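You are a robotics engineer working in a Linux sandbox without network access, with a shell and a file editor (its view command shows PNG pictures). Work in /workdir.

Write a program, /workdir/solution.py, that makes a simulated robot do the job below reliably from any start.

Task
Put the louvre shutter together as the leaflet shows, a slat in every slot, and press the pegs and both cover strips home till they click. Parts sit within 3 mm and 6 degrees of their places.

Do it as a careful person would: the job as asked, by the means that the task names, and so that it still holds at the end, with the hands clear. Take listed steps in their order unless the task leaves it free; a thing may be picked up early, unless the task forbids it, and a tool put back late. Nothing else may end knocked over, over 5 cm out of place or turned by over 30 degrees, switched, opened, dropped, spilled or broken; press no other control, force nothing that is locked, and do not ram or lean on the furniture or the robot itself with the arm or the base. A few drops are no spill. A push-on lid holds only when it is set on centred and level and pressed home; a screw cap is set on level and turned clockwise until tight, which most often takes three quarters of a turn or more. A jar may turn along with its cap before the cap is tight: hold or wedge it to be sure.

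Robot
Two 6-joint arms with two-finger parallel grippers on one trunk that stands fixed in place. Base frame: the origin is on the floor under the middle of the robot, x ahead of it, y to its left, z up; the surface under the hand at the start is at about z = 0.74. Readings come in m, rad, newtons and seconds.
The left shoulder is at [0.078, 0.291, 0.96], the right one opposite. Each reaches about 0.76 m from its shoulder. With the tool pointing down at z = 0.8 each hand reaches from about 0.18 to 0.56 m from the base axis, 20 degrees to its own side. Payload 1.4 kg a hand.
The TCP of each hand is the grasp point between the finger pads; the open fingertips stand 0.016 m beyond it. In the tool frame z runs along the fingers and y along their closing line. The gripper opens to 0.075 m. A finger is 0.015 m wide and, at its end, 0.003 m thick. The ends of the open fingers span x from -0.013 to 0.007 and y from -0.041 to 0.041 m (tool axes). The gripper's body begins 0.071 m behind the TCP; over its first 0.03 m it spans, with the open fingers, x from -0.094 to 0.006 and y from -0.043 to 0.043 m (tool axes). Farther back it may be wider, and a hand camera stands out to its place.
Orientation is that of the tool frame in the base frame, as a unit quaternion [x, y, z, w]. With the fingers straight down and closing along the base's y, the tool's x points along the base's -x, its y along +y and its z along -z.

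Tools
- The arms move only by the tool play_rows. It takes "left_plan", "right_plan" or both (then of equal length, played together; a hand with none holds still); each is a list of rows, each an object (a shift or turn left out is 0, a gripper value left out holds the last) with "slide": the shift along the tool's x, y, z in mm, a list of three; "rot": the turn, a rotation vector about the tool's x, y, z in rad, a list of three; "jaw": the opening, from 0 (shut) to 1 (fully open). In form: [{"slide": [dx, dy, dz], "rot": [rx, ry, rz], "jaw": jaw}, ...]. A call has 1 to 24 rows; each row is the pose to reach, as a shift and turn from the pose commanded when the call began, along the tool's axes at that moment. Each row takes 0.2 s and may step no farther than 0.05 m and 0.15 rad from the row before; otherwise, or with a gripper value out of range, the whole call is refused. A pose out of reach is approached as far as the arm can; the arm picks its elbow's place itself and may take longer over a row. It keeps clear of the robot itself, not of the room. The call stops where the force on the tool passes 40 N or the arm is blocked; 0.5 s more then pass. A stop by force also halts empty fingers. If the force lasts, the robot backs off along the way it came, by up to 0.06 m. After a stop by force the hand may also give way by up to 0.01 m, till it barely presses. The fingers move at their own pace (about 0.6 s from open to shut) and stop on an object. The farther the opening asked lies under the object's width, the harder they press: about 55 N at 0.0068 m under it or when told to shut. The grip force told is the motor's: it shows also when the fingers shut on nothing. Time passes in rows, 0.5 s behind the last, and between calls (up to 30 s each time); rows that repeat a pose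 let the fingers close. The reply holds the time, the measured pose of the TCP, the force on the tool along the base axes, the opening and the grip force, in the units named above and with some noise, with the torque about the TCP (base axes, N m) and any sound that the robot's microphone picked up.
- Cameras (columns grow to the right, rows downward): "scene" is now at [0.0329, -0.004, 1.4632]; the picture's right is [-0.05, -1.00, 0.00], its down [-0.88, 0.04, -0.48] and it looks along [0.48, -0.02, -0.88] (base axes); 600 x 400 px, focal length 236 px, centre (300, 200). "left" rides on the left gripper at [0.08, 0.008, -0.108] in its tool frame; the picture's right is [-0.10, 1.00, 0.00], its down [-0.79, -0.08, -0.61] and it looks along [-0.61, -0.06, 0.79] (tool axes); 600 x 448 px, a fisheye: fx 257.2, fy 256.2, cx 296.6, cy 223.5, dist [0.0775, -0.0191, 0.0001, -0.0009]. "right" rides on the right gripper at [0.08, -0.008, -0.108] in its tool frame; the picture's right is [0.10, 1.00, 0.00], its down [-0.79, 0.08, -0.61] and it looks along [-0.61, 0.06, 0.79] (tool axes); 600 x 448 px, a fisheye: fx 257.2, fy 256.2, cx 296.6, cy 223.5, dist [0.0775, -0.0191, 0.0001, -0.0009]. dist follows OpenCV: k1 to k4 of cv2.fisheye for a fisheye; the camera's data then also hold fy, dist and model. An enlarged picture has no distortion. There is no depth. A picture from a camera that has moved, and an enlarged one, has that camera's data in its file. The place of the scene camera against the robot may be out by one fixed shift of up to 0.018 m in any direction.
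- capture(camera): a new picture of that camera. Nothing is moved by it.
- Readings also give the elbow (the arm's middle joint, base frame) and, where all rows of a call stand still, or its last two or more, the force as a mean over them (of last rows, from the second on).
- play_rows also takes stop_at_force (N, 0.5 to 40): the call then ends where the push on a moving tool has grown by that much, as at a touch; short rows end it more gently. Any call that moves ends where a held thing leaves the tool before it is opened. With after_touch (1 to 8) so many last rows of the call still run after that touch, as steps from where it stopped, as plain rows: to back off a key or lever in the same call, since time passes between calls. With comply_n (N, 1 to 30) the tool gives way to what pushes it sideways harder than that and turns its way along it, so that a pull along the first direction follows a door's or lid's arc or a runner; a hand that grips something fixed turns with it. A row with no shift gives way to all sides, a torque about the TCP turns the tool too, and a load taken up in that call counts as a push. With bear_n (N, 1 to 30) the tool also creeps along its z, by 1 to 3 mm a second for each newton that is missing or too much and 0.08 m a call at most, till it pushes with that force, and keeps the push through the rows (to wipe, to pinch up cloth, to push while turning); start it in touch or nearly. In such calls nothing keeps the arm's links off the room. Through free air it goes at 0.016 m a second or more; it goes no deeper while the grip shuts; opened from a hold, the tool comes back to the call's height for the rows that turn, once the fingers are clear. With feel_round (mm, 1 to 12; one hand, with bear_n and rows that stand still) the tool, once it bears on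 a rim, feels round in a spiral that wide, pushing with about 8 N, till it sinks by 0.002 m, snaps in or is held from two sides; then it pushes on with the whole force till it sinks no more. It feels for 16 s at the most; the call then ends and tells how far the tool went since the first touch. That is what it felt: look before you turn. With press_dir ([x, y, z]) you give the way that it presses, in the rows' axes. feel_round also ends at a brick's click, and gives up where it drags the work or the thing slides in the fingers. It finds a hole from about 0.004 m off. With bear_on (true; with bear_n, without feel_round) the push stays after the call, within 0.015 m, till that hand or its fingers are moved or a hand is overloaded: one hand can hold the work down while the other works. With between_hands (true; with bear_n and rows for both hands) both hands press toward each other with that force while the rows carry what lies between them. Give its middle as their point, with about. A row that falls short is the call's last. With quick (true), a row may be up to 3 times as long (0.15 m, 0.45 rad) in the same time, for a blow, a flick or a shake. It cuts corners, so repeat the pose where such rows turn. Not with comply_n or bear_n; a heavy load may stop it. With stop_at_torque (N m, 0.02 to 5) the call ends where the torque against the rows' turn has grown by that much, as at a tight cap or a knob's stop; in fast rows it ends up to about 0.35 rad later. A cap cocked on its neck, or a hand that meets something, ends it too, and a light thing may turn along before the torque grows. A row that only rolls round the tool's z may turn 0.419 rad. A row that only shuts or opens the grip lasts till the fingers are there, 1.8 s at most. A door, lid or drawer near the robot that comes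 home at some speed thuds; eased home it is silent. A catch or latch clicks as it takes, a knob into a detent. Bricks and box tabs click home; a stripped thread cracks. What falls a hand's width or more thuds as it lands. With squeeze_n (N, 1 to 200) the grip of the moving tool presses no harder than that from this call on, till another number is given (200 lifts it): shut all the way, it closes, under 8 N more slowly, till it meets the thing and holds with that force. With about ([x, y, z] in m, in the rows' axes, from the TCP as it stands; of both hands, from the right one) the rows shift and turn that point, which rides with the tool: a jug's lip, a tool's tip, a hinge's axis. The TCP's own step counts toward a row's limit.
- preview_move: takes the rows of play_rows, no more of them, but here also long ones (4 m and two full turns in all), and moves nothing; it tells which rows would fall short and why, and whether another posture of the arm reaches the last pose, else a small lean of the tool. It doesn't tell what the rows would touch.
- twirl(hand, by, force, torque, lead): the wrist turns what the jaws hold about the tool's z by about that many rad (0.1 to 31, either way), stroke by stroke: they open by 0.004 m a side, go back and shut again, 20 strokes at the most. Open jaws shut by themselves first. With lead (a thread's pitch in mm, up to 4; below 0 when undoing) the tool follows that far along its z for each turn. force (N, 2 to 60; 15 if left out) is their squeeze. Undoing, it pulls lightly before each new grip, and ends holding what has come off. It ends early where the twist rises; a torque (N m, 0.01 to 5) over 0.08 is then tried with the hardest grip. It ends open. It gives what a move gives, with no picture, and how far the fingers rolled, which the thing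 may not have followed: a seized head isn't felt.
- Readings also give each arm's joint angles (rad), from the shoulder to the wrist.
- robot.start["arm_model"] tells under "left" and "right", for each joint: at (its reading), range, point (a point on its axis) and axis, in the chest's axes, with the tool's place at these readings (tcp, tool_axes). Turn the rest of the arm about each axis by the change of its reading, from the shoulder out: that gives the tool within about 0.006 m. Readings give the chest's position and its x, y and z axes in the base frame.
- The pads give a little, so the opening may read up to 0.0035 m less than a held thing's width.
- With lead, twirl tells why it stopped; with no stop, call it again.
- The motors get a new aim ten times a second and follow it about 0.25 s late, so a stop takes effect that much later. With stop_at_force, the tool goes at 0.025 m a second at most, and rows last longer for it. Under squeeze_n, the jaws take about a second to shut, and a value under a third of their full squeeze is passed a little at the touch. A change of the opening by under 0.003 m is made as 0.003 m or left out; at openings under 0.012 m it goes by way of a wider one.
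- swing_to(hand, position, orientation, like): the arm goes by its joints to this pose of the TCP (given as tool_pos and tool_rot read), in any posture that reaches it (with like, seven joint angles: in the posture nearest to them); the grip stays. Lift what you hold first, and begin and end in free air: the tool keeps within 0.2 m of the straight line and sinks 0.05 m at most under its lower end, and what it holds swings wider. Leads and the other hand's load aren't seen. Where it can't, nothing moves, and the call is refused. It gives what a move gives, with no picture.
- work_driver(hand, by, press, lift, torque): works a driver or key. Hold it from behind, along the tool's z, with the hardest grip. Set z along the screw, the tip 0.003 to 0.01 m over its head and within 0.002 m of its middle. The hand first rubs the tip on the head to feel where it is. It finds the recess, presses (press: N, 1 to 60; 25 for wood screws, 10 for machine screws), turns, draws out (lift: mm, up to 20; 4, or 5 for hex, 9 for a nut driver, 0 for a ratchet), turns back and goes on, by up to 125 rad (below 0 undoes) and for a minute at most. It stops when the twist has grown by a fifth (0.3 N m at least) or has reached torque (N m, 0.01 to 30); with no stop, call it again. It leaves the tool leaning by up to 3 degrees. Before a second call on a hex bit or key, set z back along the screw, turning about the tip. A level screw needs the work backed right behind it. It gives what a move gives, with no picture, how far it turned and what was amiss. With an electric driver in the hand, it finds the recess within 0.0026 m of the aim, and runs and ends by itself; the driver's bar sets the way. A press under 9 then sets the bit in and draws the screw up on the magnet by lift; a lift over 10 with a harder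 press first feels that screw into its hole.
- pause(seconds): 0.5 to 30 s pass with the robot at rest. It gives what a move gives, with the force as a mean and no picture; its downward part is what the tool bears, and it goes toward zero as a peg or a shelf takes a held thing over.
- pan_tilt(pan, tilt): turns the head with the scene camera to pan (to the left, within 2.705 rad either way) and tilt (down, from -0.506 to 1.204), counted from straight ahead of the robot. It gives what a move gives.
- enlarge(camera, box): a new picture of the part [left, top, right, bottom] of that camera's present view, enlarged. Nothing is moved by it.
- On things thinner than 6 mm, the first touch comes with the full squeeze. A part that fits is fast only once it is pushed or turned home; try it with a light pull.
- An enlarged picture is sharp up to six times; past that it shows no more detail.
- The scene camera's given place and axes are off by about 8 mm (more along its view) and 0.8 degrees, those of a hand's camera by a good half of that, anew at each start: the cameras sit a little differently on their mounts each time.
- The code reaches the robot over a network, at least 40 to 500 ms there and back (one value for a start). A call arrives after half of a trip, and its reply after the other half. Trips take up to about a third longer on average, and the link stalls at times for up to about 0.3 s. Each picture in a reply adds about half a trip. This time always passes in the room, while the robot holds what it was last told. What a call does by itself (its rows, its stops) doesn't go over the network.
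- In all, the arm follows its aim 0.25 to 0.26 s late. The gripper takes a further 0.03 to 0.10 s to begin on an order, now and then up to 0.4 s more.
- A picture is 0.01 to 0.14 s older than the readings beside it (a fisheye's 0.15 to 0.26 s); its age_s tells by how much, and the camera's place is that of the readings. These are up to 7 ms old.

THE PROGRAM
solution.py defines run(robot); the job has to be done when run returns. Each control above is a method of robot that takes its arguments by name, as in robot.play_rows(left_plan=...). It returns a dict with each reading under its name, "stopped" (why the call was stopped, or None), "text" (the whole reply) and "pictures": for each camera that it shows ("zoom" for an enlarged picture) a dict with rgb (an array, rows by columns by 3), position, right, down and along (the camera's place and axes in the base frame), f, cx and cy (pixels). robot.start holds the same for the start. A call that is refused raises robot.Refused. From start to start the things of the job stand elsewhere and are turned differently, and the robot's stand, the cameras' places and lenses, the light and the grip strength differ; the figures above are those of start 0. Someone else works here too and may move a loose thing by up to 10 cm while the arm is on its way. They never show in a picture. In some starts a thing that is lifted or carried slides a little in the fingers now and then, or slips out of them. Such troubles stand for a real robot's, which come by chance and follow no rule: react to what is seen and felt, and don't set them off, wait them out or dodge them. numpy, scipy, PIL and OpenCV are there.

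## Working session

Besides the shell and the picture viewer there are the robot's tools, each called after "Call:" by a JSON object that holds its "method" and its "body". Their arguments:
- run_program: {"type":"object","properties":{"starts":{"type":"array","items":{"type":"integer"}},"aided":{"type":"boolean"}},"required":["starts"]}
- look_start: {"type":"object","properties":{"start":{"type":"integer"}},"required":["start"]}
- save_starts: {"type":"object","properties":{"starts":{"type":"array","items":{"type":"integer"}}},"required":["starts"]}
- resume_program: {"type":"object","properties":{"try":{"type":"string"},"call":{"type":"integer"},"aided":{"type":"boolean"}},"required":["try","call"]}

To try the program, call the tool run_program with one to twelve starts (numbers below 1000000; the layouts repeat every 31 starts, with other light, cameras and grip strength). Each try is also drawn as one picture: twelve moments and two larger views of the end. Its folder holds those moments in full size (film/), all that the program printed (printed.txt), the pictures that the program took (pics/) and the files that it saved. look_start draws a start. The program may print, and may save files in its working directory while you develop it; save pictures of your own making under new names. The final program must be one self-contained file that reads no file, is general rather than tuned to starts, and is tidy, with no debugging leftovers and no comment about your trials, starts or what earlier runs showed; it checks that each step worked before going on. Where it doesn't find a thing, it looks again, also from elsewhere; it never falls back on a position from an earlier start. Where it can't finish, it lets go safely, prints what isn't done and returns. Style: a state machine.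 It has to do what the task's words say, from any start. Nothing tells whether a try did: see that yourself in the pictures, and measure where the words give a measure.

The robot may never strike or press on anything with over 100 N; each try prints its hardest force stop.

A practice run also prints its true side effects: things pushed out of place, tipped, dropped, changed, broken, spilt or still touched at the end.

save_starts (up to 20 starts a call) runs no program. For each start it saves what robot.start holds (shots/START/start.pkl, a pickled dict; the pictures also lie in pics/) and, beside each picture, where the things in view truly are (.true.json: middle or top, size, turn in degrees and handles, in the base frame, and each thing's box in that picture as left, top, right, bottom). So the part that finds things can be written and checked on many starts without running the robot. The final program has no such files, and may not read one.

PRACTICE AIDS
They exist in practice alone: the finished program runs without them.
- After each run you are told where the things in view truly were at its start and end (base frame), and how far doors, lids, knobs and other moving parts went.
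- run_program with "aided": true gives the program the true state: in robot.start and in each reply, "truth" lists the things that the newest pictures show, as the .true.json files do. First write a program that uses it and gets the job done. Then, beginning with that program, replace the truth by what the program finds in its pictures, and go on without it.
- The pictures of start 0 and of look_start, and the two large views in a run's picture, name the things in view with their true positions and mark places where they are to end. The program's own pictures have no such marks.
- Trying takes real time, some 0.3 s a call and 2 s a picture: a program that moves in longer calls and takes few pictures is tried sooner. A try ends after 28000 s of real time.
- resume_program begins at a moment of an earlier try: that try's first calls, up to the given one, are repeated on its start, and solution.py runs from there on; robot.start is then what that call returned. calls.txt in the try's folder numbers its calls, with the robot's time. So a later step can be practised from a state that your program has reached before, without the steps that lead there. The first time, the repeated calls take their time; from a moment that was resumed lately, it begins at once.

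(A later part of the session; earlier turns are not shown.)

```bash
cd /workdir; cat src/j_job.py
```

```text
# ---------------------------------------------------------------- the job

class Job:
    """The state machine: each state is a method that does its work and returns the next state."""
    MOST_SETBACKS = 7
    LOOKOUTS = [(x, y, BAR_Z + 0.05) for x in (0.55, 0.4) for y in (-0.35, 0.2, -0.08)]
    TAMPS = {'peg': [(0, PRESS)] * 5, 'slat': [(0, (1.5, 2.5, 4)), (0, (2, 4, 6)), (0, (3, 5, 7))],
             'strip': [(0, PRESS[1:4]), (0, PRESS[1:]), (40 * MM, PRESS[1:]), (-40 * MM, PRESS[1:]), (0, PRESS[1:])]}

    def __init__(self, robot):
        self.cell = Cell(robot)
        self.kit, self.hands = self.cell.kit, self.cell.hands
        self.scene = self.planner = self.worker = self.site = self.seat = self.move = None
        self.setbacks, self.detours, self.findings = (collections.Counter() for _ in range(3))
        self.lookouts, self.reviewed = [], False

    def run(self, state):
        while state:
            try:
                state = state()
            except Exception as trouble:
                print(f'Setback: {trouble}')
                print(traceback.format_exc()) if not isinstance(trouble, Setback) else None  #dbg
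                self.setbacks[self.seat] += 1
                spent = self.setbacks[self.seat] - self.MOST_SETBACKS
                state = self.recover if spent <= 0 else {1: self.give_up, 2: self.abandon}.get(spent, self.report)

    def clear_view(self):
        """Takes the arms out of the scene camera's view, the left one straight back, as a wall stands beside it."""
        left, right = self.hands
        start, rest = forward(left.side, left.aim), forward(left.side, left.rest)
        left.play([inverse(left.side, between(start, rest, share)) for share in np.linspace(0.1, 1, 10)])
        right.play([right.rest])
        self.cell.call('pan_tilt', pan=-0.08, tilt=1.0)
        self.cell.call('pause', seconds=0.5)
        return self.survey

    def survey(self):
        self.scene = Survey(self.cell)
        self.lookouts = self.LOOKOUTS + self.scene.leads
        return self.chart

    def chart(self):
        """Maps the bench and, once there are bars to do it by, calibrates the hands."""
        self.planner = Planner(self.cell, self.scene.bench())
        self.worker = Worker(self.cell, self.planner)
        for hand in self.hands:
            if not hand.calibrated and sum(bar.known() for bar in self.kit.bars) > 1:
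                self.worker.calibrate(hand)
                self.worker.park(hand)
        return self.search if self.kit.missing() and self.lookouts else self.prepare

    def search(self):
        """Looks for what is missing from elsewhere, with a hand's camera."""
        move = self.planner.leniently(self.planner.lookout, self.lookouts.pop())
        if move:
            self.worker.park(self.cell.other(move.hand))
            self.worker.travel(move.hand, move.hand.arm.joints_for(move.target))
            Survey(self.cell, move.hand)
        return self.chart

    def prepare(self):
        """Chooses the site. Work goes on without a small part that has gone missing, as far as it can."""
        missing = [part for part in self.kit.missing() if part.bulky or part.found]
        if missing:
            raise Setback('not found: ' + ', '.join(part.name for part in missing))
        if self.kit.seats[0].part:
            return self.choose
        plan = self.planner.leniently(self.planner.choose_site, margins=(6 * MM, 0, -4 * MM))
        if not plan:
            raise Setback('there is no room for the shutter')
        self.site, self.move = plan
        return self.begin if self.move else self.choose

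    def choose(self):
        """Turns to the next seat. The work is looked over before the strips cover it, and at the end."""
        kit, planner = self.kit, self.planner
        self.seat = seat = next((seat for seat in kit.seats if not seat.done), None)
        hand = next((hand for hand in self.hands if hand.held), None)
        if seat and seat.part:
            return self.inspect
        if seat in (kit.seats[-2], None) and not self.reviewed and not hand:
            return self.review
        if seat is None:
            return self.report
        site = kit.stiles[0].world() if kit.seats[0].part else self.site
        drift = twist(self.site, site)
        if seat is kit.seats[1] and (norm(drift[:3]) > 12 * MM or abs(drift[5]) > 0.09) and self.findings['adrift'] < 2:
            self.findings['adrift'] += 1
            kit.seats[0].vacate()
            return self.choose
        if hand:
            self.move = planner.leniently(planner.going_on, hand, kit.layout(hand.held), site, seat)
        else:
            plans = [planner.delivery] * (self.detours[seat] > 5) + [planner.next_move] * (self.detours[seat] < 12)
            self.move = next(filter(None, (planner.leniently(plan, kit.layout(), site, seat) for plan in plans)), None)
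            self.detours[seat] += bool(self.move and not self.move.seat)
        return self.begin

    def begin(self):
        if not self.move:
            raise Setback(f'no hand can bring a {self.seat.name} to its place')
        self.reviewed = False
        self.worker.park(self.cell.other(self.move.hand))
        if self.move.skill in ('lay', 'insert') and not self.move.hand.held:
            self.worker.fetch(self.move)
        return getattr(self, self.move.skill)

    def rake(self):
        self.worker.rake(self.move)
        return self.choose

    def draw(self):
        self.worker.draw(self.move)
        return self.choose

    def square(self):
        self.worker.square(self.move)
        return self.choose

    def lay(self):
        move = self.move
        self.worker.lay(move.hand, move.target)
        if move.seat:
            move.seat.fill(move.part)
        return self.choose

    def insert(self):
        Fitting(self.worker, self.move).run()
        return self.choose

    def inspect(self):
        """Judges how a part sits: it is done, or a joint has to be mended, or it has to be pressed home."""
        seat, part = self.seat, self.seat.part
        gap, skew = self.kit.to_go(seat, part), self.kit.skew(seat, part)
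        print('   inspect', part.name, mm(gap), mm(skew), seat.snaps, seat.presses, seat.mends)  #dbg
        if part in self.kit.bars:
            seat.done = seat.mends > 1 or (gap < 2.2 * MM and skew < 0.015)
            return self.choose if seat.done else self.mend(seat)
        seat.done = gap < 2.5 * MM and not seat.presses if part.name == 'slat' else seat.snaps > 0
        if seat.done:
            return self.choose
        if part.name == 'peg' and gap > STUCK['peg'] and seat.mends <= seat.presses:
            return self.mend(self.kit.frame_seats[-1])
        return self.press_home()

    def mend(self, joint):
        """Plans to take a bar where it sits and push it home once more."""
        self.seat.mends += 1
        self.move = self.planner.leniently(self.planner.transfer, joint.part, self.kit.layout(),
                                           self.kit.seat_pose(joint), joint)
        return self.begin if self.move else self.choose

    def press_home(self):
        tamps = self.TAMPS[self.seat.name]
        x, _ = tamps[min(self.seat.presses, len(tamps) - 1)]
        self.move = self.planner.leniently(self.planner.tamping, self.seat.part, x)
        return self.begin

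    def tamp(self):
        """A part that stays far out has missed its seat, and one that the fingers do not meet is not there."""
        seat, tamps = self.seat, self.TAMPS[self.seat.name]
        proud = self.worker.tamp(self.move, tamps[min(seat.presses, len(tamps) - 1)][1])
        seat.presses += 1
        there = proud > SUNK
        home = proud < 2.5 * MM if seat.name == 'slat' else proud < 1.3 * MM and seat.presses >= len(tamps)
        seat.done = (home and there) or seat.snaps > 0
        if seat.done or (there and seat.presses < len(tamps) and (proud < STUCK[seat.name] or seat.name == 'peg')):
            return self.choose
        if seat.name == 'strip' and proud > STUCK['strip'] and self.findings[seat] < 3:
            self.findings[seat] += 1
            seat.part.stray()
            seat.vacate()
            return self.choose
        self.kit.lose(seat.part)
        raise Setback(f'the {seat.name} does not go home')

    def review(self):
        """Looks the shutter over with the hands away; a frame that is askew and slats that stand out are seen to."""
        kit = self.kit
        for hand in self.hands:
            self.worker.park(hand)
        kit.shove()
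        for seat in (seat for seat in kit.slat_seats if seat.part):
            seat.part.doubt(np.array([0, 0, 2, 0, 20, 0]) * MM)
        SEEN.clear()  #dbg
        seen = self.cell.see_all(self.cell.frame_view(), [seat.part for seat in kit.seats if seat.part])
        print(NCALL[0], 'REVIEW', *SEEN, 'racking', mm(kit.racking()), 'to go', *(mm(kit.to_go(p.seat, p)) for p in seen))  #dbg
        self.worker.check_frame(seen)
        if abs(kit.racking()) > 1.7 * MM and self.findings['askew'] < 5:
            self.findings['askew'] += 1
            self.move = self.planner.leniently(self.planner.squaring)
            if self.move:
                return self.begin
        for seat in (seat for seat in kit.slat_seats if seat.part and self.findings[seat] < 2):
            if seen[seat.part] is False or kit.to_go(seat, seat.part) > 2.5 * MM:
                seat.done, seat.presses = False, 1
                self.findings[seat] += 1
        self.reviewed = True
        return self.choose

    def free_hands(self, lay_all):
        """What has entered its seat is left there; a held bar, or on request any held part, is laid back."""
        for hand in self.hands:
            if hand.held and hand.held.seat:
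                hand.relax()
        for hand in sorted(self.hands, key=lambda hand: bool(hand.held)):
            part = hand.held
            if part and part.seat:
                proud = self.kit.to_go(part.seat, part)
                self.worker.release(hand, part.seat.host, part.world(), SHOVED)
                self.kit.settle(part.seat, proud)
            elif part and not hand.holds():
                hand.held = None
                self.kit.lose(part)
                on_drop(self, hand, part)  #dbg
            self.worker.withdraw(hand)
        for hand in sorted(self.hands, key=lambda hand: bool(hand.held)):
            if hand.held and (hand.held.bulky or lay_all):
                self.worker.lay(hand, self.planner.laying_back(hand))
            self.worker.park(hand)

    def recover(self):
        if self.worker:
            self.free_hands(lay_all=False)
        return self.survey

    def give_up(self):
        if self.worker:
            self.free_hands(lay_all=True)
        return self.report

    def abandon(self):
        for hand in self.hands:
            if hand.held:
                self.worker.set_down(hand)
        return self.report

    def report(self):
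        left = collections.Counter(seat.name for seat in self.kit.seats if not seat.done)
        if left:
            print('Not done: ' + ', '.join(f'{count} x {name}' for name, count in left.items()))
        else:
            print('The shutter is together.' if self.reviewed else 'Not done: the last check of the shutter')


def run(robot):
    job = Job(robot)
    job.run(job.clear_view)
```

```bash
cd /workdir; cat src/h_plan.py
```

```text
# ---------------------------------------------------------------- planning

TRUNK = [(shift(0.03, 0, 0.818), np.array([0.14, 0.38, 0.048]))] + [
    (shift(0.06, 0.3 * side, 0.9), np.array([0.065, 0.065, 0.05])) for side in (-1, 1)]
LOW_THINGS = TABLE + 50 * MM
UNFINISHED = 100
LYING = {'peg': turn(y=np.pi / 2), 'slat': turn(x=np.pi / 2)}
SHUT, ALL_ROUND = 0.0, np.arange(16) * np.pi / 8


def lattice(xs, ys, yaws):
    return np.array([flat(x, y, BAR_Z, yaw) for x, y, yaw in itertools.product(xs, ys, yaws)])


def spread(poses, points):
    """Points (P, 3) placed by many poses (N, 4, 4)."""
    return points @ poses[:, :3, :3].transpose(0, 2, 1) + poses[:, None, :3, 3]


def raised(q, rise, fold=0.0):
    """Joint angles with the upper arm swung back, the elbow folded, and the tool's lean kept."""
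    higher = q + rise * np.array([0, -1, fold, 1 - fold, 0, 0])
    return np.clip(higher, np.minimum(q, JOINT_MIN + 0.08), np.maximum(q, JOINT_MAX - 0.08))


# A hand takes a part with a grasp, and uses a skill to bring it to a target pose, which may be that of a seat.
Move = collections.namedtuple('Move', 'cost skill hand part grasp target seat', defaults=[None])


def dearer(move, cost):
    return move._replace(cost=move.cost + cost)


def cheapest(moves):
    return min((move for move in moves if move and np.isfinite(move.cost)), key=lambda move: move.cost, default=None)


class Planner:
    """Rates poses by the room that the joints and the hand have there, and chooses moves by that.

    A layout maps parts to their poses. The margin is room that is asked for beyond the usual.
    """

    def __init__(self, cell, bench):
        self.cell, self.kit, self.bench, self.margin = cell, cell.kit, bench, 0.0
        self.buffers = lattice(np.arange(bench.front + 0.02, 0.62, 0.025), np.arange(-0.5, 0.2, 0.025),
                               np.arange(24) * np.pi / 12)

    def leniently(self, plan, *arguments, margins=(0, -4 * MM, -8 * MM)):
        """What a planning method finds with the widest of some margins."""
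        for self.margin in margins:
            found = plan(*arguments)
            if found:
                break
        print('MARGIN', mm(self.margin), bool(found)) if self.margin != margins[0] else None  #dbg
        self.margin = 0.0
        return found

    def gaps(self, points, layout, avoid=None):
        """How far points are from everything on and round the bench, and from some spheres."""
        at, z = cells(points), points[..., 2]
        gap = np.minimum(np.hypot(self.bench.to_low[at], np.maximum(z - LOW_THINGS, 0)), self.bench.to_tall[at])
        gap = np.minimum(gap, z - TABLE)
        for T, half in TRUNK + [(T, part.shape.half) for part, T in layout.items()]:
            gap = np.minimum(gap, box_distance(points, T, half))
        if avoid is not None:
            gap = np.minimum(gap, (norm(points[..., None, :] - avoid[0]) - avoid[1]).min(-1))
        return gap

    def clearance(self, hand, T, q, opening, layout, touched=(), avoid=None):
        """The least gap round an arm at N poses; its fingers may be at the touched parts, and on what bears a stray."""
        centres, radii = hand.spheres(T, q, opening)
        body = radii > 2 * MM
        centres[:, ~body, 2] += 3 * MM * any(part.astray for part in touched)
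        gap = self.gaps(centres, {part: U for part, U in layout.items() if part not in touched}, avoid)
        gap -= radii + self.margin * body
        for part in set(touched) & set(layout):
            gap[:, body] = np.minimum(gap[:, body], box_distance(centres[:, body], layout[part], part.shape.half)
                                      - radii[body] + 4 * MM)
        return gap.min(-1)

    def route(self, hand, goal):
        """The lowest way through joint angles to a goal that keeps clear of everything."""
        start, layout, part = hand.arm.q, self.kit.layout(hand.held), hand.held
        avoid, best = self.cell.other(hand).bulk(), []
        for rise, fold in ((0, 0), (0.15, 0), (0.3, 0.3), (0.5, 0.6), (0.7, 1.2)):
            stops = [raised(start, rise, fold), raised(goal, rise, fold), goal][0 if rise else 2:]
            q = np.vstack([np.linspace(a, b, 12) for a, b in zip([start] + stops, stops)])
            T = np.array([hand.arm.pose_at(angles) for angles in q])
            gap = self.clearance(hand, T, q, hand.width, layout, avoid=avoid)
            if part:
                gap = np.minimum(gap, self.gaps(spread(T @ part.T, part.shape.hull()), layout, avoid).min(-1))
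            ends = np.minimum(norm(T[:, :3, 3] - T[0, :3, 3]) / 4 + min(gap[0], 0),
                              norm(T[:, :3, 3] - T[-1, :3, 3]) / 4 + min(gap[-1], 0))
            best.append(((gap - np.minimum(ends, 28 * MM)).min(), stops))
            if best[-1][0] >= 0:
                break
        print('route', np.round([b[0] for b in best], 3)) if best[-1][0] < 0 else None  #dbg
        return max(best, key=lambda route: route[0])[1]

    def rate(self, hand, T, away, least, layout=None, opening=SHUT, **more):
        """The cost of tool poses (..., 4, 4), each with a second pose that the tool also has to reach."""
        q, least = hand.arm.rough_joints(T), least + 4 * self.margin
        room = np.minimum(leeway(q), leeway(hand.arm.rough_joints(away)) + 0.03)
        cost = np.where(room > least, 0.15 / np.maximum(room, least), np.inf)
        fine = np.isfinite(cost)
        if layout is not None and fine.any():
            gap = self.clearance(hand, T[fine], q[fine], np.broadcast_to(opening, fine.shape)[fine], layout, **more)
            cost[fine] += np.where(gap > 0, 3 * MM / (np.abs(gap) + 2 * MM), np.inf)
        return cost

    def taking(self, hand, part, T, layout=None):
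        """Costs (..., turns, grasps) of taking a part at poses (..., 4, 4)."""
        grasps = part.grasps
        tools = T[..., None, None, :, :] @ grasps.turns[:, None] @ grasps.taken
        return grasps.cost + self.rate(hand, tools, shift(z=30 * MM) @ tools, 0.1, layout, grasps.opening,
                                       touched=[part])

    def placing(self, hand, part, T, seat=None, layout=None, held=None):
        """Costs (..., turns, grasps) of bringing a part to poses (..., 4, 4) on the bench or in a seat."""
        grasps, free = part.grasps, seat is None or not seat.depth
        held = grasps.held if held is None else held
        tools = (T if free else T @ seat.outside(grasps.short))[..., None, None, :, :] @ grasps.turns[:, None] @ held
        away = shift(z=30 * MM) @ T if free else T @ seat.outside(seat.depth + 10 * MM)
        away = away[..., None, None, :, :] @ grasps.turns[:, None] @ held
        touched = [] if part.bulky else [p for p in layout or () if p.seat]
        opening = 2 * part.shape.half[np.abs(held[:, :3, 1]).argmax(1)] + 12 * MM
        cost = self.rate(hand, tools, away, 0.11 if free else 0.13, layout, opening, touched=touched + [part])
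        if seat in self.kit.frame_seats[1:3]:
            ready = seat.local @ seat.outside(seat.depth) @ grasps.turns[:, None] @ held
            cost += 1.5 * (1 - hand.would_see(ready, seat.mouths))
        return cost

    def transfer(self, part, layout, target, seat=None):
        """The best move of a part to a pose, if there is one."""
        rest, moves = {p: T for p, T in layout.items() if p is not part}, []
        if part in self.kit.bars and self.crowding(part, target, seat, rest):
            return None
        for hand in self.cell.hands:
            first = self.taking(hand, part, layout[part], layout)
            if np.isinf(first).all():
                continue
            last = self.placing(hand, part, target, seat, rest)
            costs = first + last.min(0)
            grasp, end = part.grasps.pick(costs), part.grasps.turns[last[:, costs.min(0).argmin()].argmin()]
            move = Move(costs.min(), 'insert' if seat and seat.depth else 'lay', hand, part, grasp, target @ end, seat)
            if seat in self.kit.frame_seats[1:] and np.isfinite(move.cost):
                bulks = [hand.bulk(target @ seat.outside(out) @ end @ grasp.held) for out in (0, seat.depth)]
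                move = dearer(move, min(self.bracing(self.cell.other(hand), seat, rest, bulks)[0], 4) - 1)
            moves.append(move)
        return cheapest(moves)

    def going_on(self, hand, layout, site, seat):
        """The move that brings a held part to a seat just as it is held, if there is one."""
        part, target = hand.held, site @ self.kit.planned(seat)
        costs = self.placing(hand, part, target, seat, layout, inv(part.T)[None])[:, 0]
        return cheapest([Move(costs.min(), 'insert', hand, part, None, target @ part.grasps.turns[costs.argmin()], seat)])

    def fingering(self, hand, T, spots, costs, layout, avoid=None, watched=None, yaws=ALL_ROUND):
        """The cost and the pose of shut fingers on the best of some spots (N, 4, 4) of a part at pose T."""
        leans = np.array([0, -0.25, -0.5, -0.65, 0.2])
        local = spots[:, None, None] @ [[turn(z=yaw) @ tip_grasp(0, 0, pitch) for pitch in leans] for yaw in yaws]
        cost = self.rate(hand, T @ local, shift(z=30 * MM) @ T @ local, 0.11, layout,
                         touched=[part for part in layout if part.seat], avoid=avoid)
        cost += costs[:, None, None] + 3 * leans ** 2
        if watched is not None:
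            cost += 0.6 * (1 - hand.would_see(local, watched))
        return cost.min(), local.reshape(-1, 4, 4)[cost.argmin()]

    def bracing(self, hand, seat, layout, bulks):
        """Where a hand can hold the first stile down while the other, with those bulks, fills a seat."""
        xs = np.array([-115, -85, -55, -25, 0, 25, 55, 85, 115]) * MM
        toward = np.sign(seat.local[0, 3])
        xs = xs[xs * toward > -60 * MM]
        avoid = np.vstack([bulk[0] for bulk in bulks]), np.concatenate([bulk[1] for bulk in bulks])
        return self.fingering(hand, layout[seat.host], np.array([shift(x, 5 * MM, 16 * MM) for x in xs]),
                              (6 if toward else 12) * np.abs(xs - 0.05 * toward), layout, avoid, seat.mouths)

    def tamping(self, part, x):
        """The move in which shut fingers press on a part, at some place along it."""
        spot, moves = shift(x, 0, part.shape.half[2]), []
        for hand in self.cell.hands:
            cost, local = self.fingering(hand, part.world(), spot[None], np.zeros(1), self.kit.layout(),
                                         yaws=(0, np.pi) if part.name == 'slat' else ALL_ROUND)
            moves.append(Move(cost, 'tamp', hand, part, Grasp(None, local, None, SHUT, 0), None, part.seat))
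        return cheapest(moves)

    def squaring(self):
        """The move in which a hand takes a stile by one of its pegs, to slide it along."""
        layout, moves = self.kit.layout(), []
        for hand, seat in itertools.product(self.cell.hands, self.kit.peg_seats):
            if seat.part:
                costs = self.taking(hand, seat.part, layout[seat.part], layout)
                moves.append(Move(costs.min(), 'square', hand, seat.part, seat.part.grasps.pick(costs), None, seat))
        return cheapest(moves)

    def crowding(self, part, target, seat, layout):
        """The loose bars that lie where a bar is to go, or in its way there."""
        poses = [target, target @ seat.outside(seat.depth + 8 * MM)] if seat else [target]
        points = spread(np.array(poses), part.shape.rim())
        return [p for p in self.kit.bars if p in layout and not p.seat
                and box_distance(points, layout[p], p.shape.half).min() < 8 * MM]

    def floor_room(self, points, layout):
        """How far flat things, given as points (N, P, 3), are from all else and from the bench's edge."""
        gap = self.bench.room[cells(points)].min(-1)
        for part, T in layout.items():
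            near = gap > 0
            gap[near] = np.minimum(gap[near], box_distance(points[near], T, part.shape.half).min(-1))
        return gap

    def set_aside(self, part, layout, site, far):
        """The best move of a bar to a free spot from which it can later be brought to its seat."""
        seat = next(seat for seat in self.kit.frame_seats if part in self.kit.suiting(seat) and not seat.part)
        rest = {p: T for p, T in layout.items() if p is not part}
        points = spread(self.buffers, part.shape.rim())
        room = np.min([self.floor_room(points, rest), self.lane_room(points, far),
                       box_distance(points, site @ FRAME_BOX[0], FRAME_BOX[1]).min(-1)], 0)
        spots, room = self.buffers[room > 14 * MM], room[room > 14 * MM]
        if seat is self.kit.frame_seats[-1] and all(rail.seat for rail in self.kit.rails):
            on_rails = [site @ shift(0, y * MM, 32 * MM) for y in (-55, -80, -105)]
            spots, room = np.concatenate([spots, on_rails]), np.r_[room, [14 * MM] * 3]
        there = onward = np.inf
        for hand in self.cell.hands:
            first = self.taking(hand, part, layout[part], layout).min(0)
            last = self.placing(hand, part, site @ seat.local, seat).min(0)
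            there = np.minimum(there, self.spot_costs(hand, part, spots, part.grasps.held, first))
            onward = np.minimum(onward, self.spot_costs(hand, part, spots, part.grasps.taken, last + part.grasps.cost))
        cost, moves = there + np.minimum(onward, 12) + 0.015 / room, []
        for k in np.argsort(cost)[:8]:
            move = self.transfer(part, layout, spots[k]) if np.isfinite(cost[k]) else None
            moves.append(move and dearer(move, min(onward[k], 12) + 0.015 / room[k]))
        return cheapest(moves)

    def spot_costs(self, hand, part, spots, tools, costs):
        """For many spots, the cost of the best of the few cheapest grasps, by reach alone."""
        few = np.argsort(costs + np.abs(part.grasps.roll))[:60]
        poses = spots[:, None, None] @ part.grasps.turns[:, None] @ tools[few]
        return (self.rate(hand, poses, shift(z=30 * MM) @ poses, 0.13) + costs[few]).min((1, 2))

    def delivery(self, layout, site, seat, parts=None):
        target = site @ self.kit.planned(seat)
        return cheapest([self.transfer(part, layout, target, seat) for part in parts or self.kit.suiting(seat)
                         if part in layout and not part.seat])

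    def laying_back(self, hand):
        """The pose, where it came from or near there, at which a hand can lay down what it holds."""
        part, (stand, T) = hand.held, hand.held.origin
        origin, layout = stand.world() @ T if stand else T, self.kit.layout(part)
        if part not in self.kit.bars:
            return origin
        spots = np.concatenate([[origin], self.buffers])
        spots = spots[self.floor_room(spread(spots, part.shape.rim()), layout) > 6 * MM]
        moved = norm((spots - origin)[:, :2].reshape(-1, 8) * np.tile((0.1, 0.1, 0, 1), 2))
        near = np.argsort(moved)[:500]
        costs = self.placing(hand, part, spots[near], None, layout, inv(part.T)[None])[..., 0] + 20 * moved[near, None]
        if not np.isfinite(costs).any():
            return origin
        spot, end = np.unravel_index(costs.argmin(), costs.shape)
        return spots[near[spot]] @ part.grasps.turns[end]

    def is_far(self, bar, T):
        """Whether no hand can take a bar without rolling it far over."""
        easy = np.abs(bar.grasps.roll) < 0.3
        return min((self.taking(hand, bar, T) - bar.grasps.cost)[:, easy].min() for hand in self.cell.hands) > 1.35

    def far_bars(self, layout):
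        """The loose bars that are far, with their poses turned so that y points away from the robot."""
        return {bar: layout[bar] @ turn(z=np.pi * (layout[bar][0, 1] < 0)) for bar in self.kit.bars
                if bar in layout and not bar.seat and self.is_far(bar, layout[bar])}

    def lane_room(self, points, far):
        """How far flat things, given as points (N, P, 3), are from the lanes along which far bars are drawn in."""
        return np.min([np.ones(len(points))] + [
            box_distance(points, T @ shift(y=-0.06), bar.shape.half + (0, 0.06, 0)).min(-1) for bar, T in far.items()], 0)

    def raking(self, bar, T, layout, slant):
        """The move in which the back of a finger draws a far bar toward the robot, as far as there is room."""
        stops = np.array([T @ shift(slant * way, -way) for way in np.arange(12) * 10 * MM])
        room = self.floor_room(spread(stops, bar.shape.rim()), {p: U for p, U in layout.items() if p is not bar})
        room[0], near = 1, next((k for k, U in enumerate(stops) if not self.is_far(bar, U)), len(stops))
        stops = stops[np.minimum.accumulate(room) > 16 * MM][:near + 4]
        ways = np.array(list(itertools.product((0.55, 0.7, 0.85, 1.0, 1.1), (0, -0.2, 0.2), (0, np.pi))))
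        local = np.array([shift(0, 18 * MM, 16 * MM) @ turn(x=roll) @ shift(y=4 * MM) @ turn(z=flip) @ DOWN
                          @ turn(y=pitch) for roll, pitch, flip in ways])
        moves = []
        for hand in self.cell.hands:
            costs = 2 * ways[:, 0] + 3 * ways[:, 1] ** 2 + np.maximum.accumulate([
                self.rate(hand, U @ local, shift(z=30 * MM) @ U @ local, 0.1, {**layout, bar: U}, touched=[bar])
                for U in stops])
            for k in range(3, len(stops)):
                grasp = Grasp(None, inv(layout[bar]) @ T @ local[costs[k].argmin()], None, SHUT, 0)
                moves.append(Move(costs[k].min() + 0.4 * (near + 3 - k) + abs(slant), 'rake', hand, bar, grasp,
                                  stops[k] @ inv(T) @ layout[bar]))
        return cheapest(moves)

    def step_forward(self, layout, site, seat):
        """Far bars are drawn in as soon as may be, as the frame could come to lie in their way."""
        rakes = [self.raking(bar, T, layout, slant) for bar, T in self.far_bars(layout).items()
                 for slant in (0, -0.25, 0.25)]
        return cheapest(rakes) or self.delivery(layout, site, seat)

    def bar_move(self, layout, site, seat):
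        """The move that fills a seat of the frame, or else one that clears the way or brings a bar nearer."""
        move = self.step_forward(layout, site, seat)
        if move and (move.cost < 6 or not move.seat):
            return move
        loose, far = [part for part in self.kit.bars if part in layout and not part.seat], self.far_bars(layout)
        wanted = [part for part in loose if part in self.kit.suiting(seat)]
        crowd = self.crowding(self.kit.suiting(seat)[0], site @ seat.local, seat, layout)
        rims = {part: apply(layout[part], part.shape.rim()) for part in loose if part not in wanted + list(far)}
        in_lanes = [part for part, rim in rims.items() if self.lane_room(rim[None], far) < 10 * MM]
        inside = [part for part, rim in rims.items()
                  if box_distance(rim, site @ FRAME_BOX[0], FRAME_BOX[1]).min() < 10 * MM]
        groups = [wanted] if move else [[p for p in crowd if [p] != wanted], wanted, in_lanes or inside, loose]
        for group, progress in zip(groups, (not move, False, True, False)):
            options = []
            for option in filter(None, (self.set_aside(part, layout, site, far) for part in group)):
                after = self.step_forward({**layout, option.part: option.target}, site, seat)
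                if (after and (not move or option.cost + 1 < move.cost)) or progress:
                    options.append(option)
            if options:
                return cheapest(options)
        return move

    def drawing(self, layout, slats):
        """Slides the rack nearer if the last of its slats is out of reach, and back once that is needless."""
        T = layout[self.kit.rack]
        way = -T[:3, 1] * np.sign(T[0, 1])

        def reach(distance):
            return min(self.taking(hand, slats[-1], shift(*distance * way) @ layout[slats[-1]]).min()
                       for hand in self.cell.hands)

        if reach(0) > 1.65:
            distance = next((d for d in np.arange(25, 200, 10) * MM if reach(d - 10 * MM) < 1.1), 0)
        else:
            distance = -self.kit.drawn * (self.kit.drawn > 25 * MM and reach(-self.kit.drawn) < 1.3)
        moves = []
        for hand, slat in itertools.product(self.cell.hands, slats if distance else ()):
            target = shift(*distance * way) @ layout[slat]
            costs = self.taking(hand, slat, layout[slat], layout) + self.taking(hand, slat, target)
            moves.append(Move(costs.min(), 'draw', hand, slat, slat.grasps.pick(costs), target))
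        return cheapest(moves)

    def slat_move(self, layout, site, seat):
        """The slats are taken from the rack's far end, so that the near ones are left to slide it by."""
        slats = sorted(set(self.kit.carried_by(self.kit.rack)) & set(layout), key=lambda slat: layout[slat][0, 3])
        moves = (self.delivery(layout, site, seat, [slat]) for slat in reversed(slats))
        return slats and self.drawing(layout, slats) or next(filter(None, moves), None)

    def stray_move(self, part, layout, site, seat):
        """The move that brings a part that has gone astray to a seat, or else to where it lies better."""
        move = self.delivery(layout, site, seat, [part])
        if move or part.name == 'strip':
            return move
        rest, lying = {p: T for p, T in layout.items() if p is not part}, LYING[part.name]
        spots = self.buffers[::5] @ shift(z=TABLE + part.shape.half[1] - BAR_Z) @ lying
        spots = spots[self.floor_room(spread(spots, block(part.shape.half)), rest) > 30 * MM]
        there = onward = np.inf
        for hand in self.cell.hands:
            first = self.taking(hand, part, layout[part], layout).min(0)
            last = self.placing(hand, part, site @ self.kit.planned(seat), seat, rest).min(0)
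            level = part.grasps.turns[(lying @ part.grasps.turns)[:, 2, :3] @ part.grasps.held[-1, :3, 2] < -0.8]
            tools = spots[:, None, None] @ level[:, None] @ part.grasps.held
            reach = self.rate(hand, tools, shift(z=30 * MM) @ tools, 0.13).min(1)
            there, onward = np.minimum(there, (reach + first).min(1)), np.minimum(onward, (reach + last).min(1))
        for k in np.argsort(there + onward)[:12]:
            if np.isfinite(there + onward)[k] and self.delivery({**rest, part: spots[k]}, site, seat, [part]):
                move = move or self.transfer(part, layout, spots[k])
        return move

    def next_move(self, layout, site, seat):
        """What has gone astray is taken first, as it may lie in the way."""
        moves = (self.stray_move(part, layout, site, seat) for part in self.kit.suiting(seat)
                 if part.astray and part in layout)
        choose = {'stile': self.bar_move, 'rail': self.bar_move, 'slat': self.slat_move}.get(seat.name, self.delivery)
        return next(filter(None, moves), None) or choose(layout, site, seat)

    def lookout(self, point):
        """The move that lets an empty hand look at a point from above, if need be from farther back."""
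        backs, moves = np.arange(4) * 40 * MM, []
        spots = np.array([shift(-back, 0, 80 * MM) for back in backs])
        for hand in (hand for hand in self.cell.hands if not hand.held):
            cost, local = self.fingering(hand, shift(*point), spots, 20 * backs, self.kit.layout(),
                                         watched=block(np.array([70, 70, 0]) * MM))
            moves.append(Move(cost, 'look', hand, None, None, shift(*point) @ local))
        return cheapest(moves)

    def rehearse(self, layout, site):
        """The cost of building the shutter at a site."""
        layout, cost = dict(layout), 0.0
        seats = [seat for seat in self.kit.seats if seat not in self.kit.slat_seats[1:-1]]
        for _ in range(len(seats) + 8):
            choose = self.bar_move if seats and seats[0] in self.kit.frame_seats else self.delivery
            move = seats and choose(layout, site, seats[0])
            if not move:
                break
            layout[move.part], cost = move.target, cost + move.cost + 0.5
            if move.seat:
                seats.pop(0).fill(move.part)
        for seat in self.kit.seats:
            if seat.part:
                seat.vacate()
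        return cost + (UNFINISHED + 5 * len(seats) if seats else 0)

    def site_costs(self, sites, layout):
        """By reach alone, the cost of the outermost seats of each kind at many sites."""
        total = np.zeros(len(sites))
        for number in (16, 8, 18, 17, 4, 5, 6, 7, 0, 1, 2, 3):
            seat, fine = self.kit.seats[number], np.isfinite(total)
            part, cost = self.kit.suiting(seat)[0], np.full(fine.sum(), np.inf)
            for hand in self.cell.hands:
                first = part.grasps.cost
                if part not in self.kit.bars:
                    first = np.min([self.taking(hand, p, layout[p]).min(0) for p in self.kit.suiting(seat)], 0)
                few = np.isfinite(first) & ((part.grasps.roll == 0) | (part not in self.kit.bars))
                if few.any():
                    last = self.placing(hand, part, sites[fine] @ self.kit.planned(seat), seat,
                                        held=part.grasps.held[few])
                    cost = np.minimum(cost, (last + first[few]).min((1, 2)))
            total[fine] += cost
        return total

    def best_site(self, layout, step):
        """The cost and the pose of the first stile at which the whole shutter is easiest to build."""
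        sites = lattice(np.arange(self.bench.front + 0.09, 0.6, step), np.arange(-0.3, 0.2, step),
                        np.arange(0, 2 * np.pi, 11 * step)) @ shift(y=STILE_Y)
        area = np.array([(x, y, 0) for x in np.linspace(-155, 155, 12) for y in np.linspace(-200, 18, 9)]) * MM
        room = self.floor_room(spread(sites, area), {p: T for p, T in layout.items() if p not in self.kit.bars})
        sites, room = sites[room > 10 * MM], room[room > 10 * MM]
        cost, tried = self.site_costs(sites, layout) + 0.03 / room, [(np.inf, None)]
        while np.isfinite(cost).any() and (len(tried) < 6 or (len(tried) < 10 and min(tried)[0] > UNFINISHED)):
            k = cost.argmin()
            tried.append((cost[k] + self.rehearse(layout, sites[k]), k))
            print('site', np.round((sites[k] @ shift(y=-STILE_Y))[:2, 3], 3), round(np.degrees(yaw_of(sites[k]))), round(room[k], 3), round(cost[k], 1), round(tried[-1][0], 1))  #dbg
            cost[norm((sites - sites[k]).reshape(-1, 16) * np.tile((0.1, 0.1, 0, 1), 4)) < 3 * step] = np.inf
        return min(tried)[0], sites[min(tried)[1]]

    def choose_site(self):
        """The site, if there is one, and on a crowded bench the move that makes room by shifting the peg holder."""
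        layout, holder = self.kit.layout(), self.kit.holder
        plans = [(*self.best_site(layout, 16 * MM), None)]
        stock = [holder] + self.kit.carried_by(holder)
        rest = {p: T for p, T in layout.items() if p not in stock}
        for way in np.array([(0, 0), (0, -35), (-25, -25), (-35, 0)])[:1 if holder.origin else None] * MM:
            moved = {p: shift(*way) @ layout[p] for p in stock}
            move = self.transfer(holder, {**rest, holder: layout[holder]}, moved[holder]) if way.any() else None
            free = move and self.floor_room(apply(moved[holder], holder.shape.rim())[None], rest) > 8 * MM
            if min(plan[0] for plan in plans) > 0.7 * UNFINISHED and (free or not way.any()):
                cost, site = self.best_site({**rest, **moved}, 10 * MM)
                plans.append((cost + 8 * way.any(), site, move))
        cost, site, move = min(plans, key=lambda plan: plan[0])
        print('SITE', [round(plan[0]) for plan in plans])  #dbg
        return (site, move) if cost < UNFINISHED or (np.isfinite(cost) and self.margin < 0) else None
```

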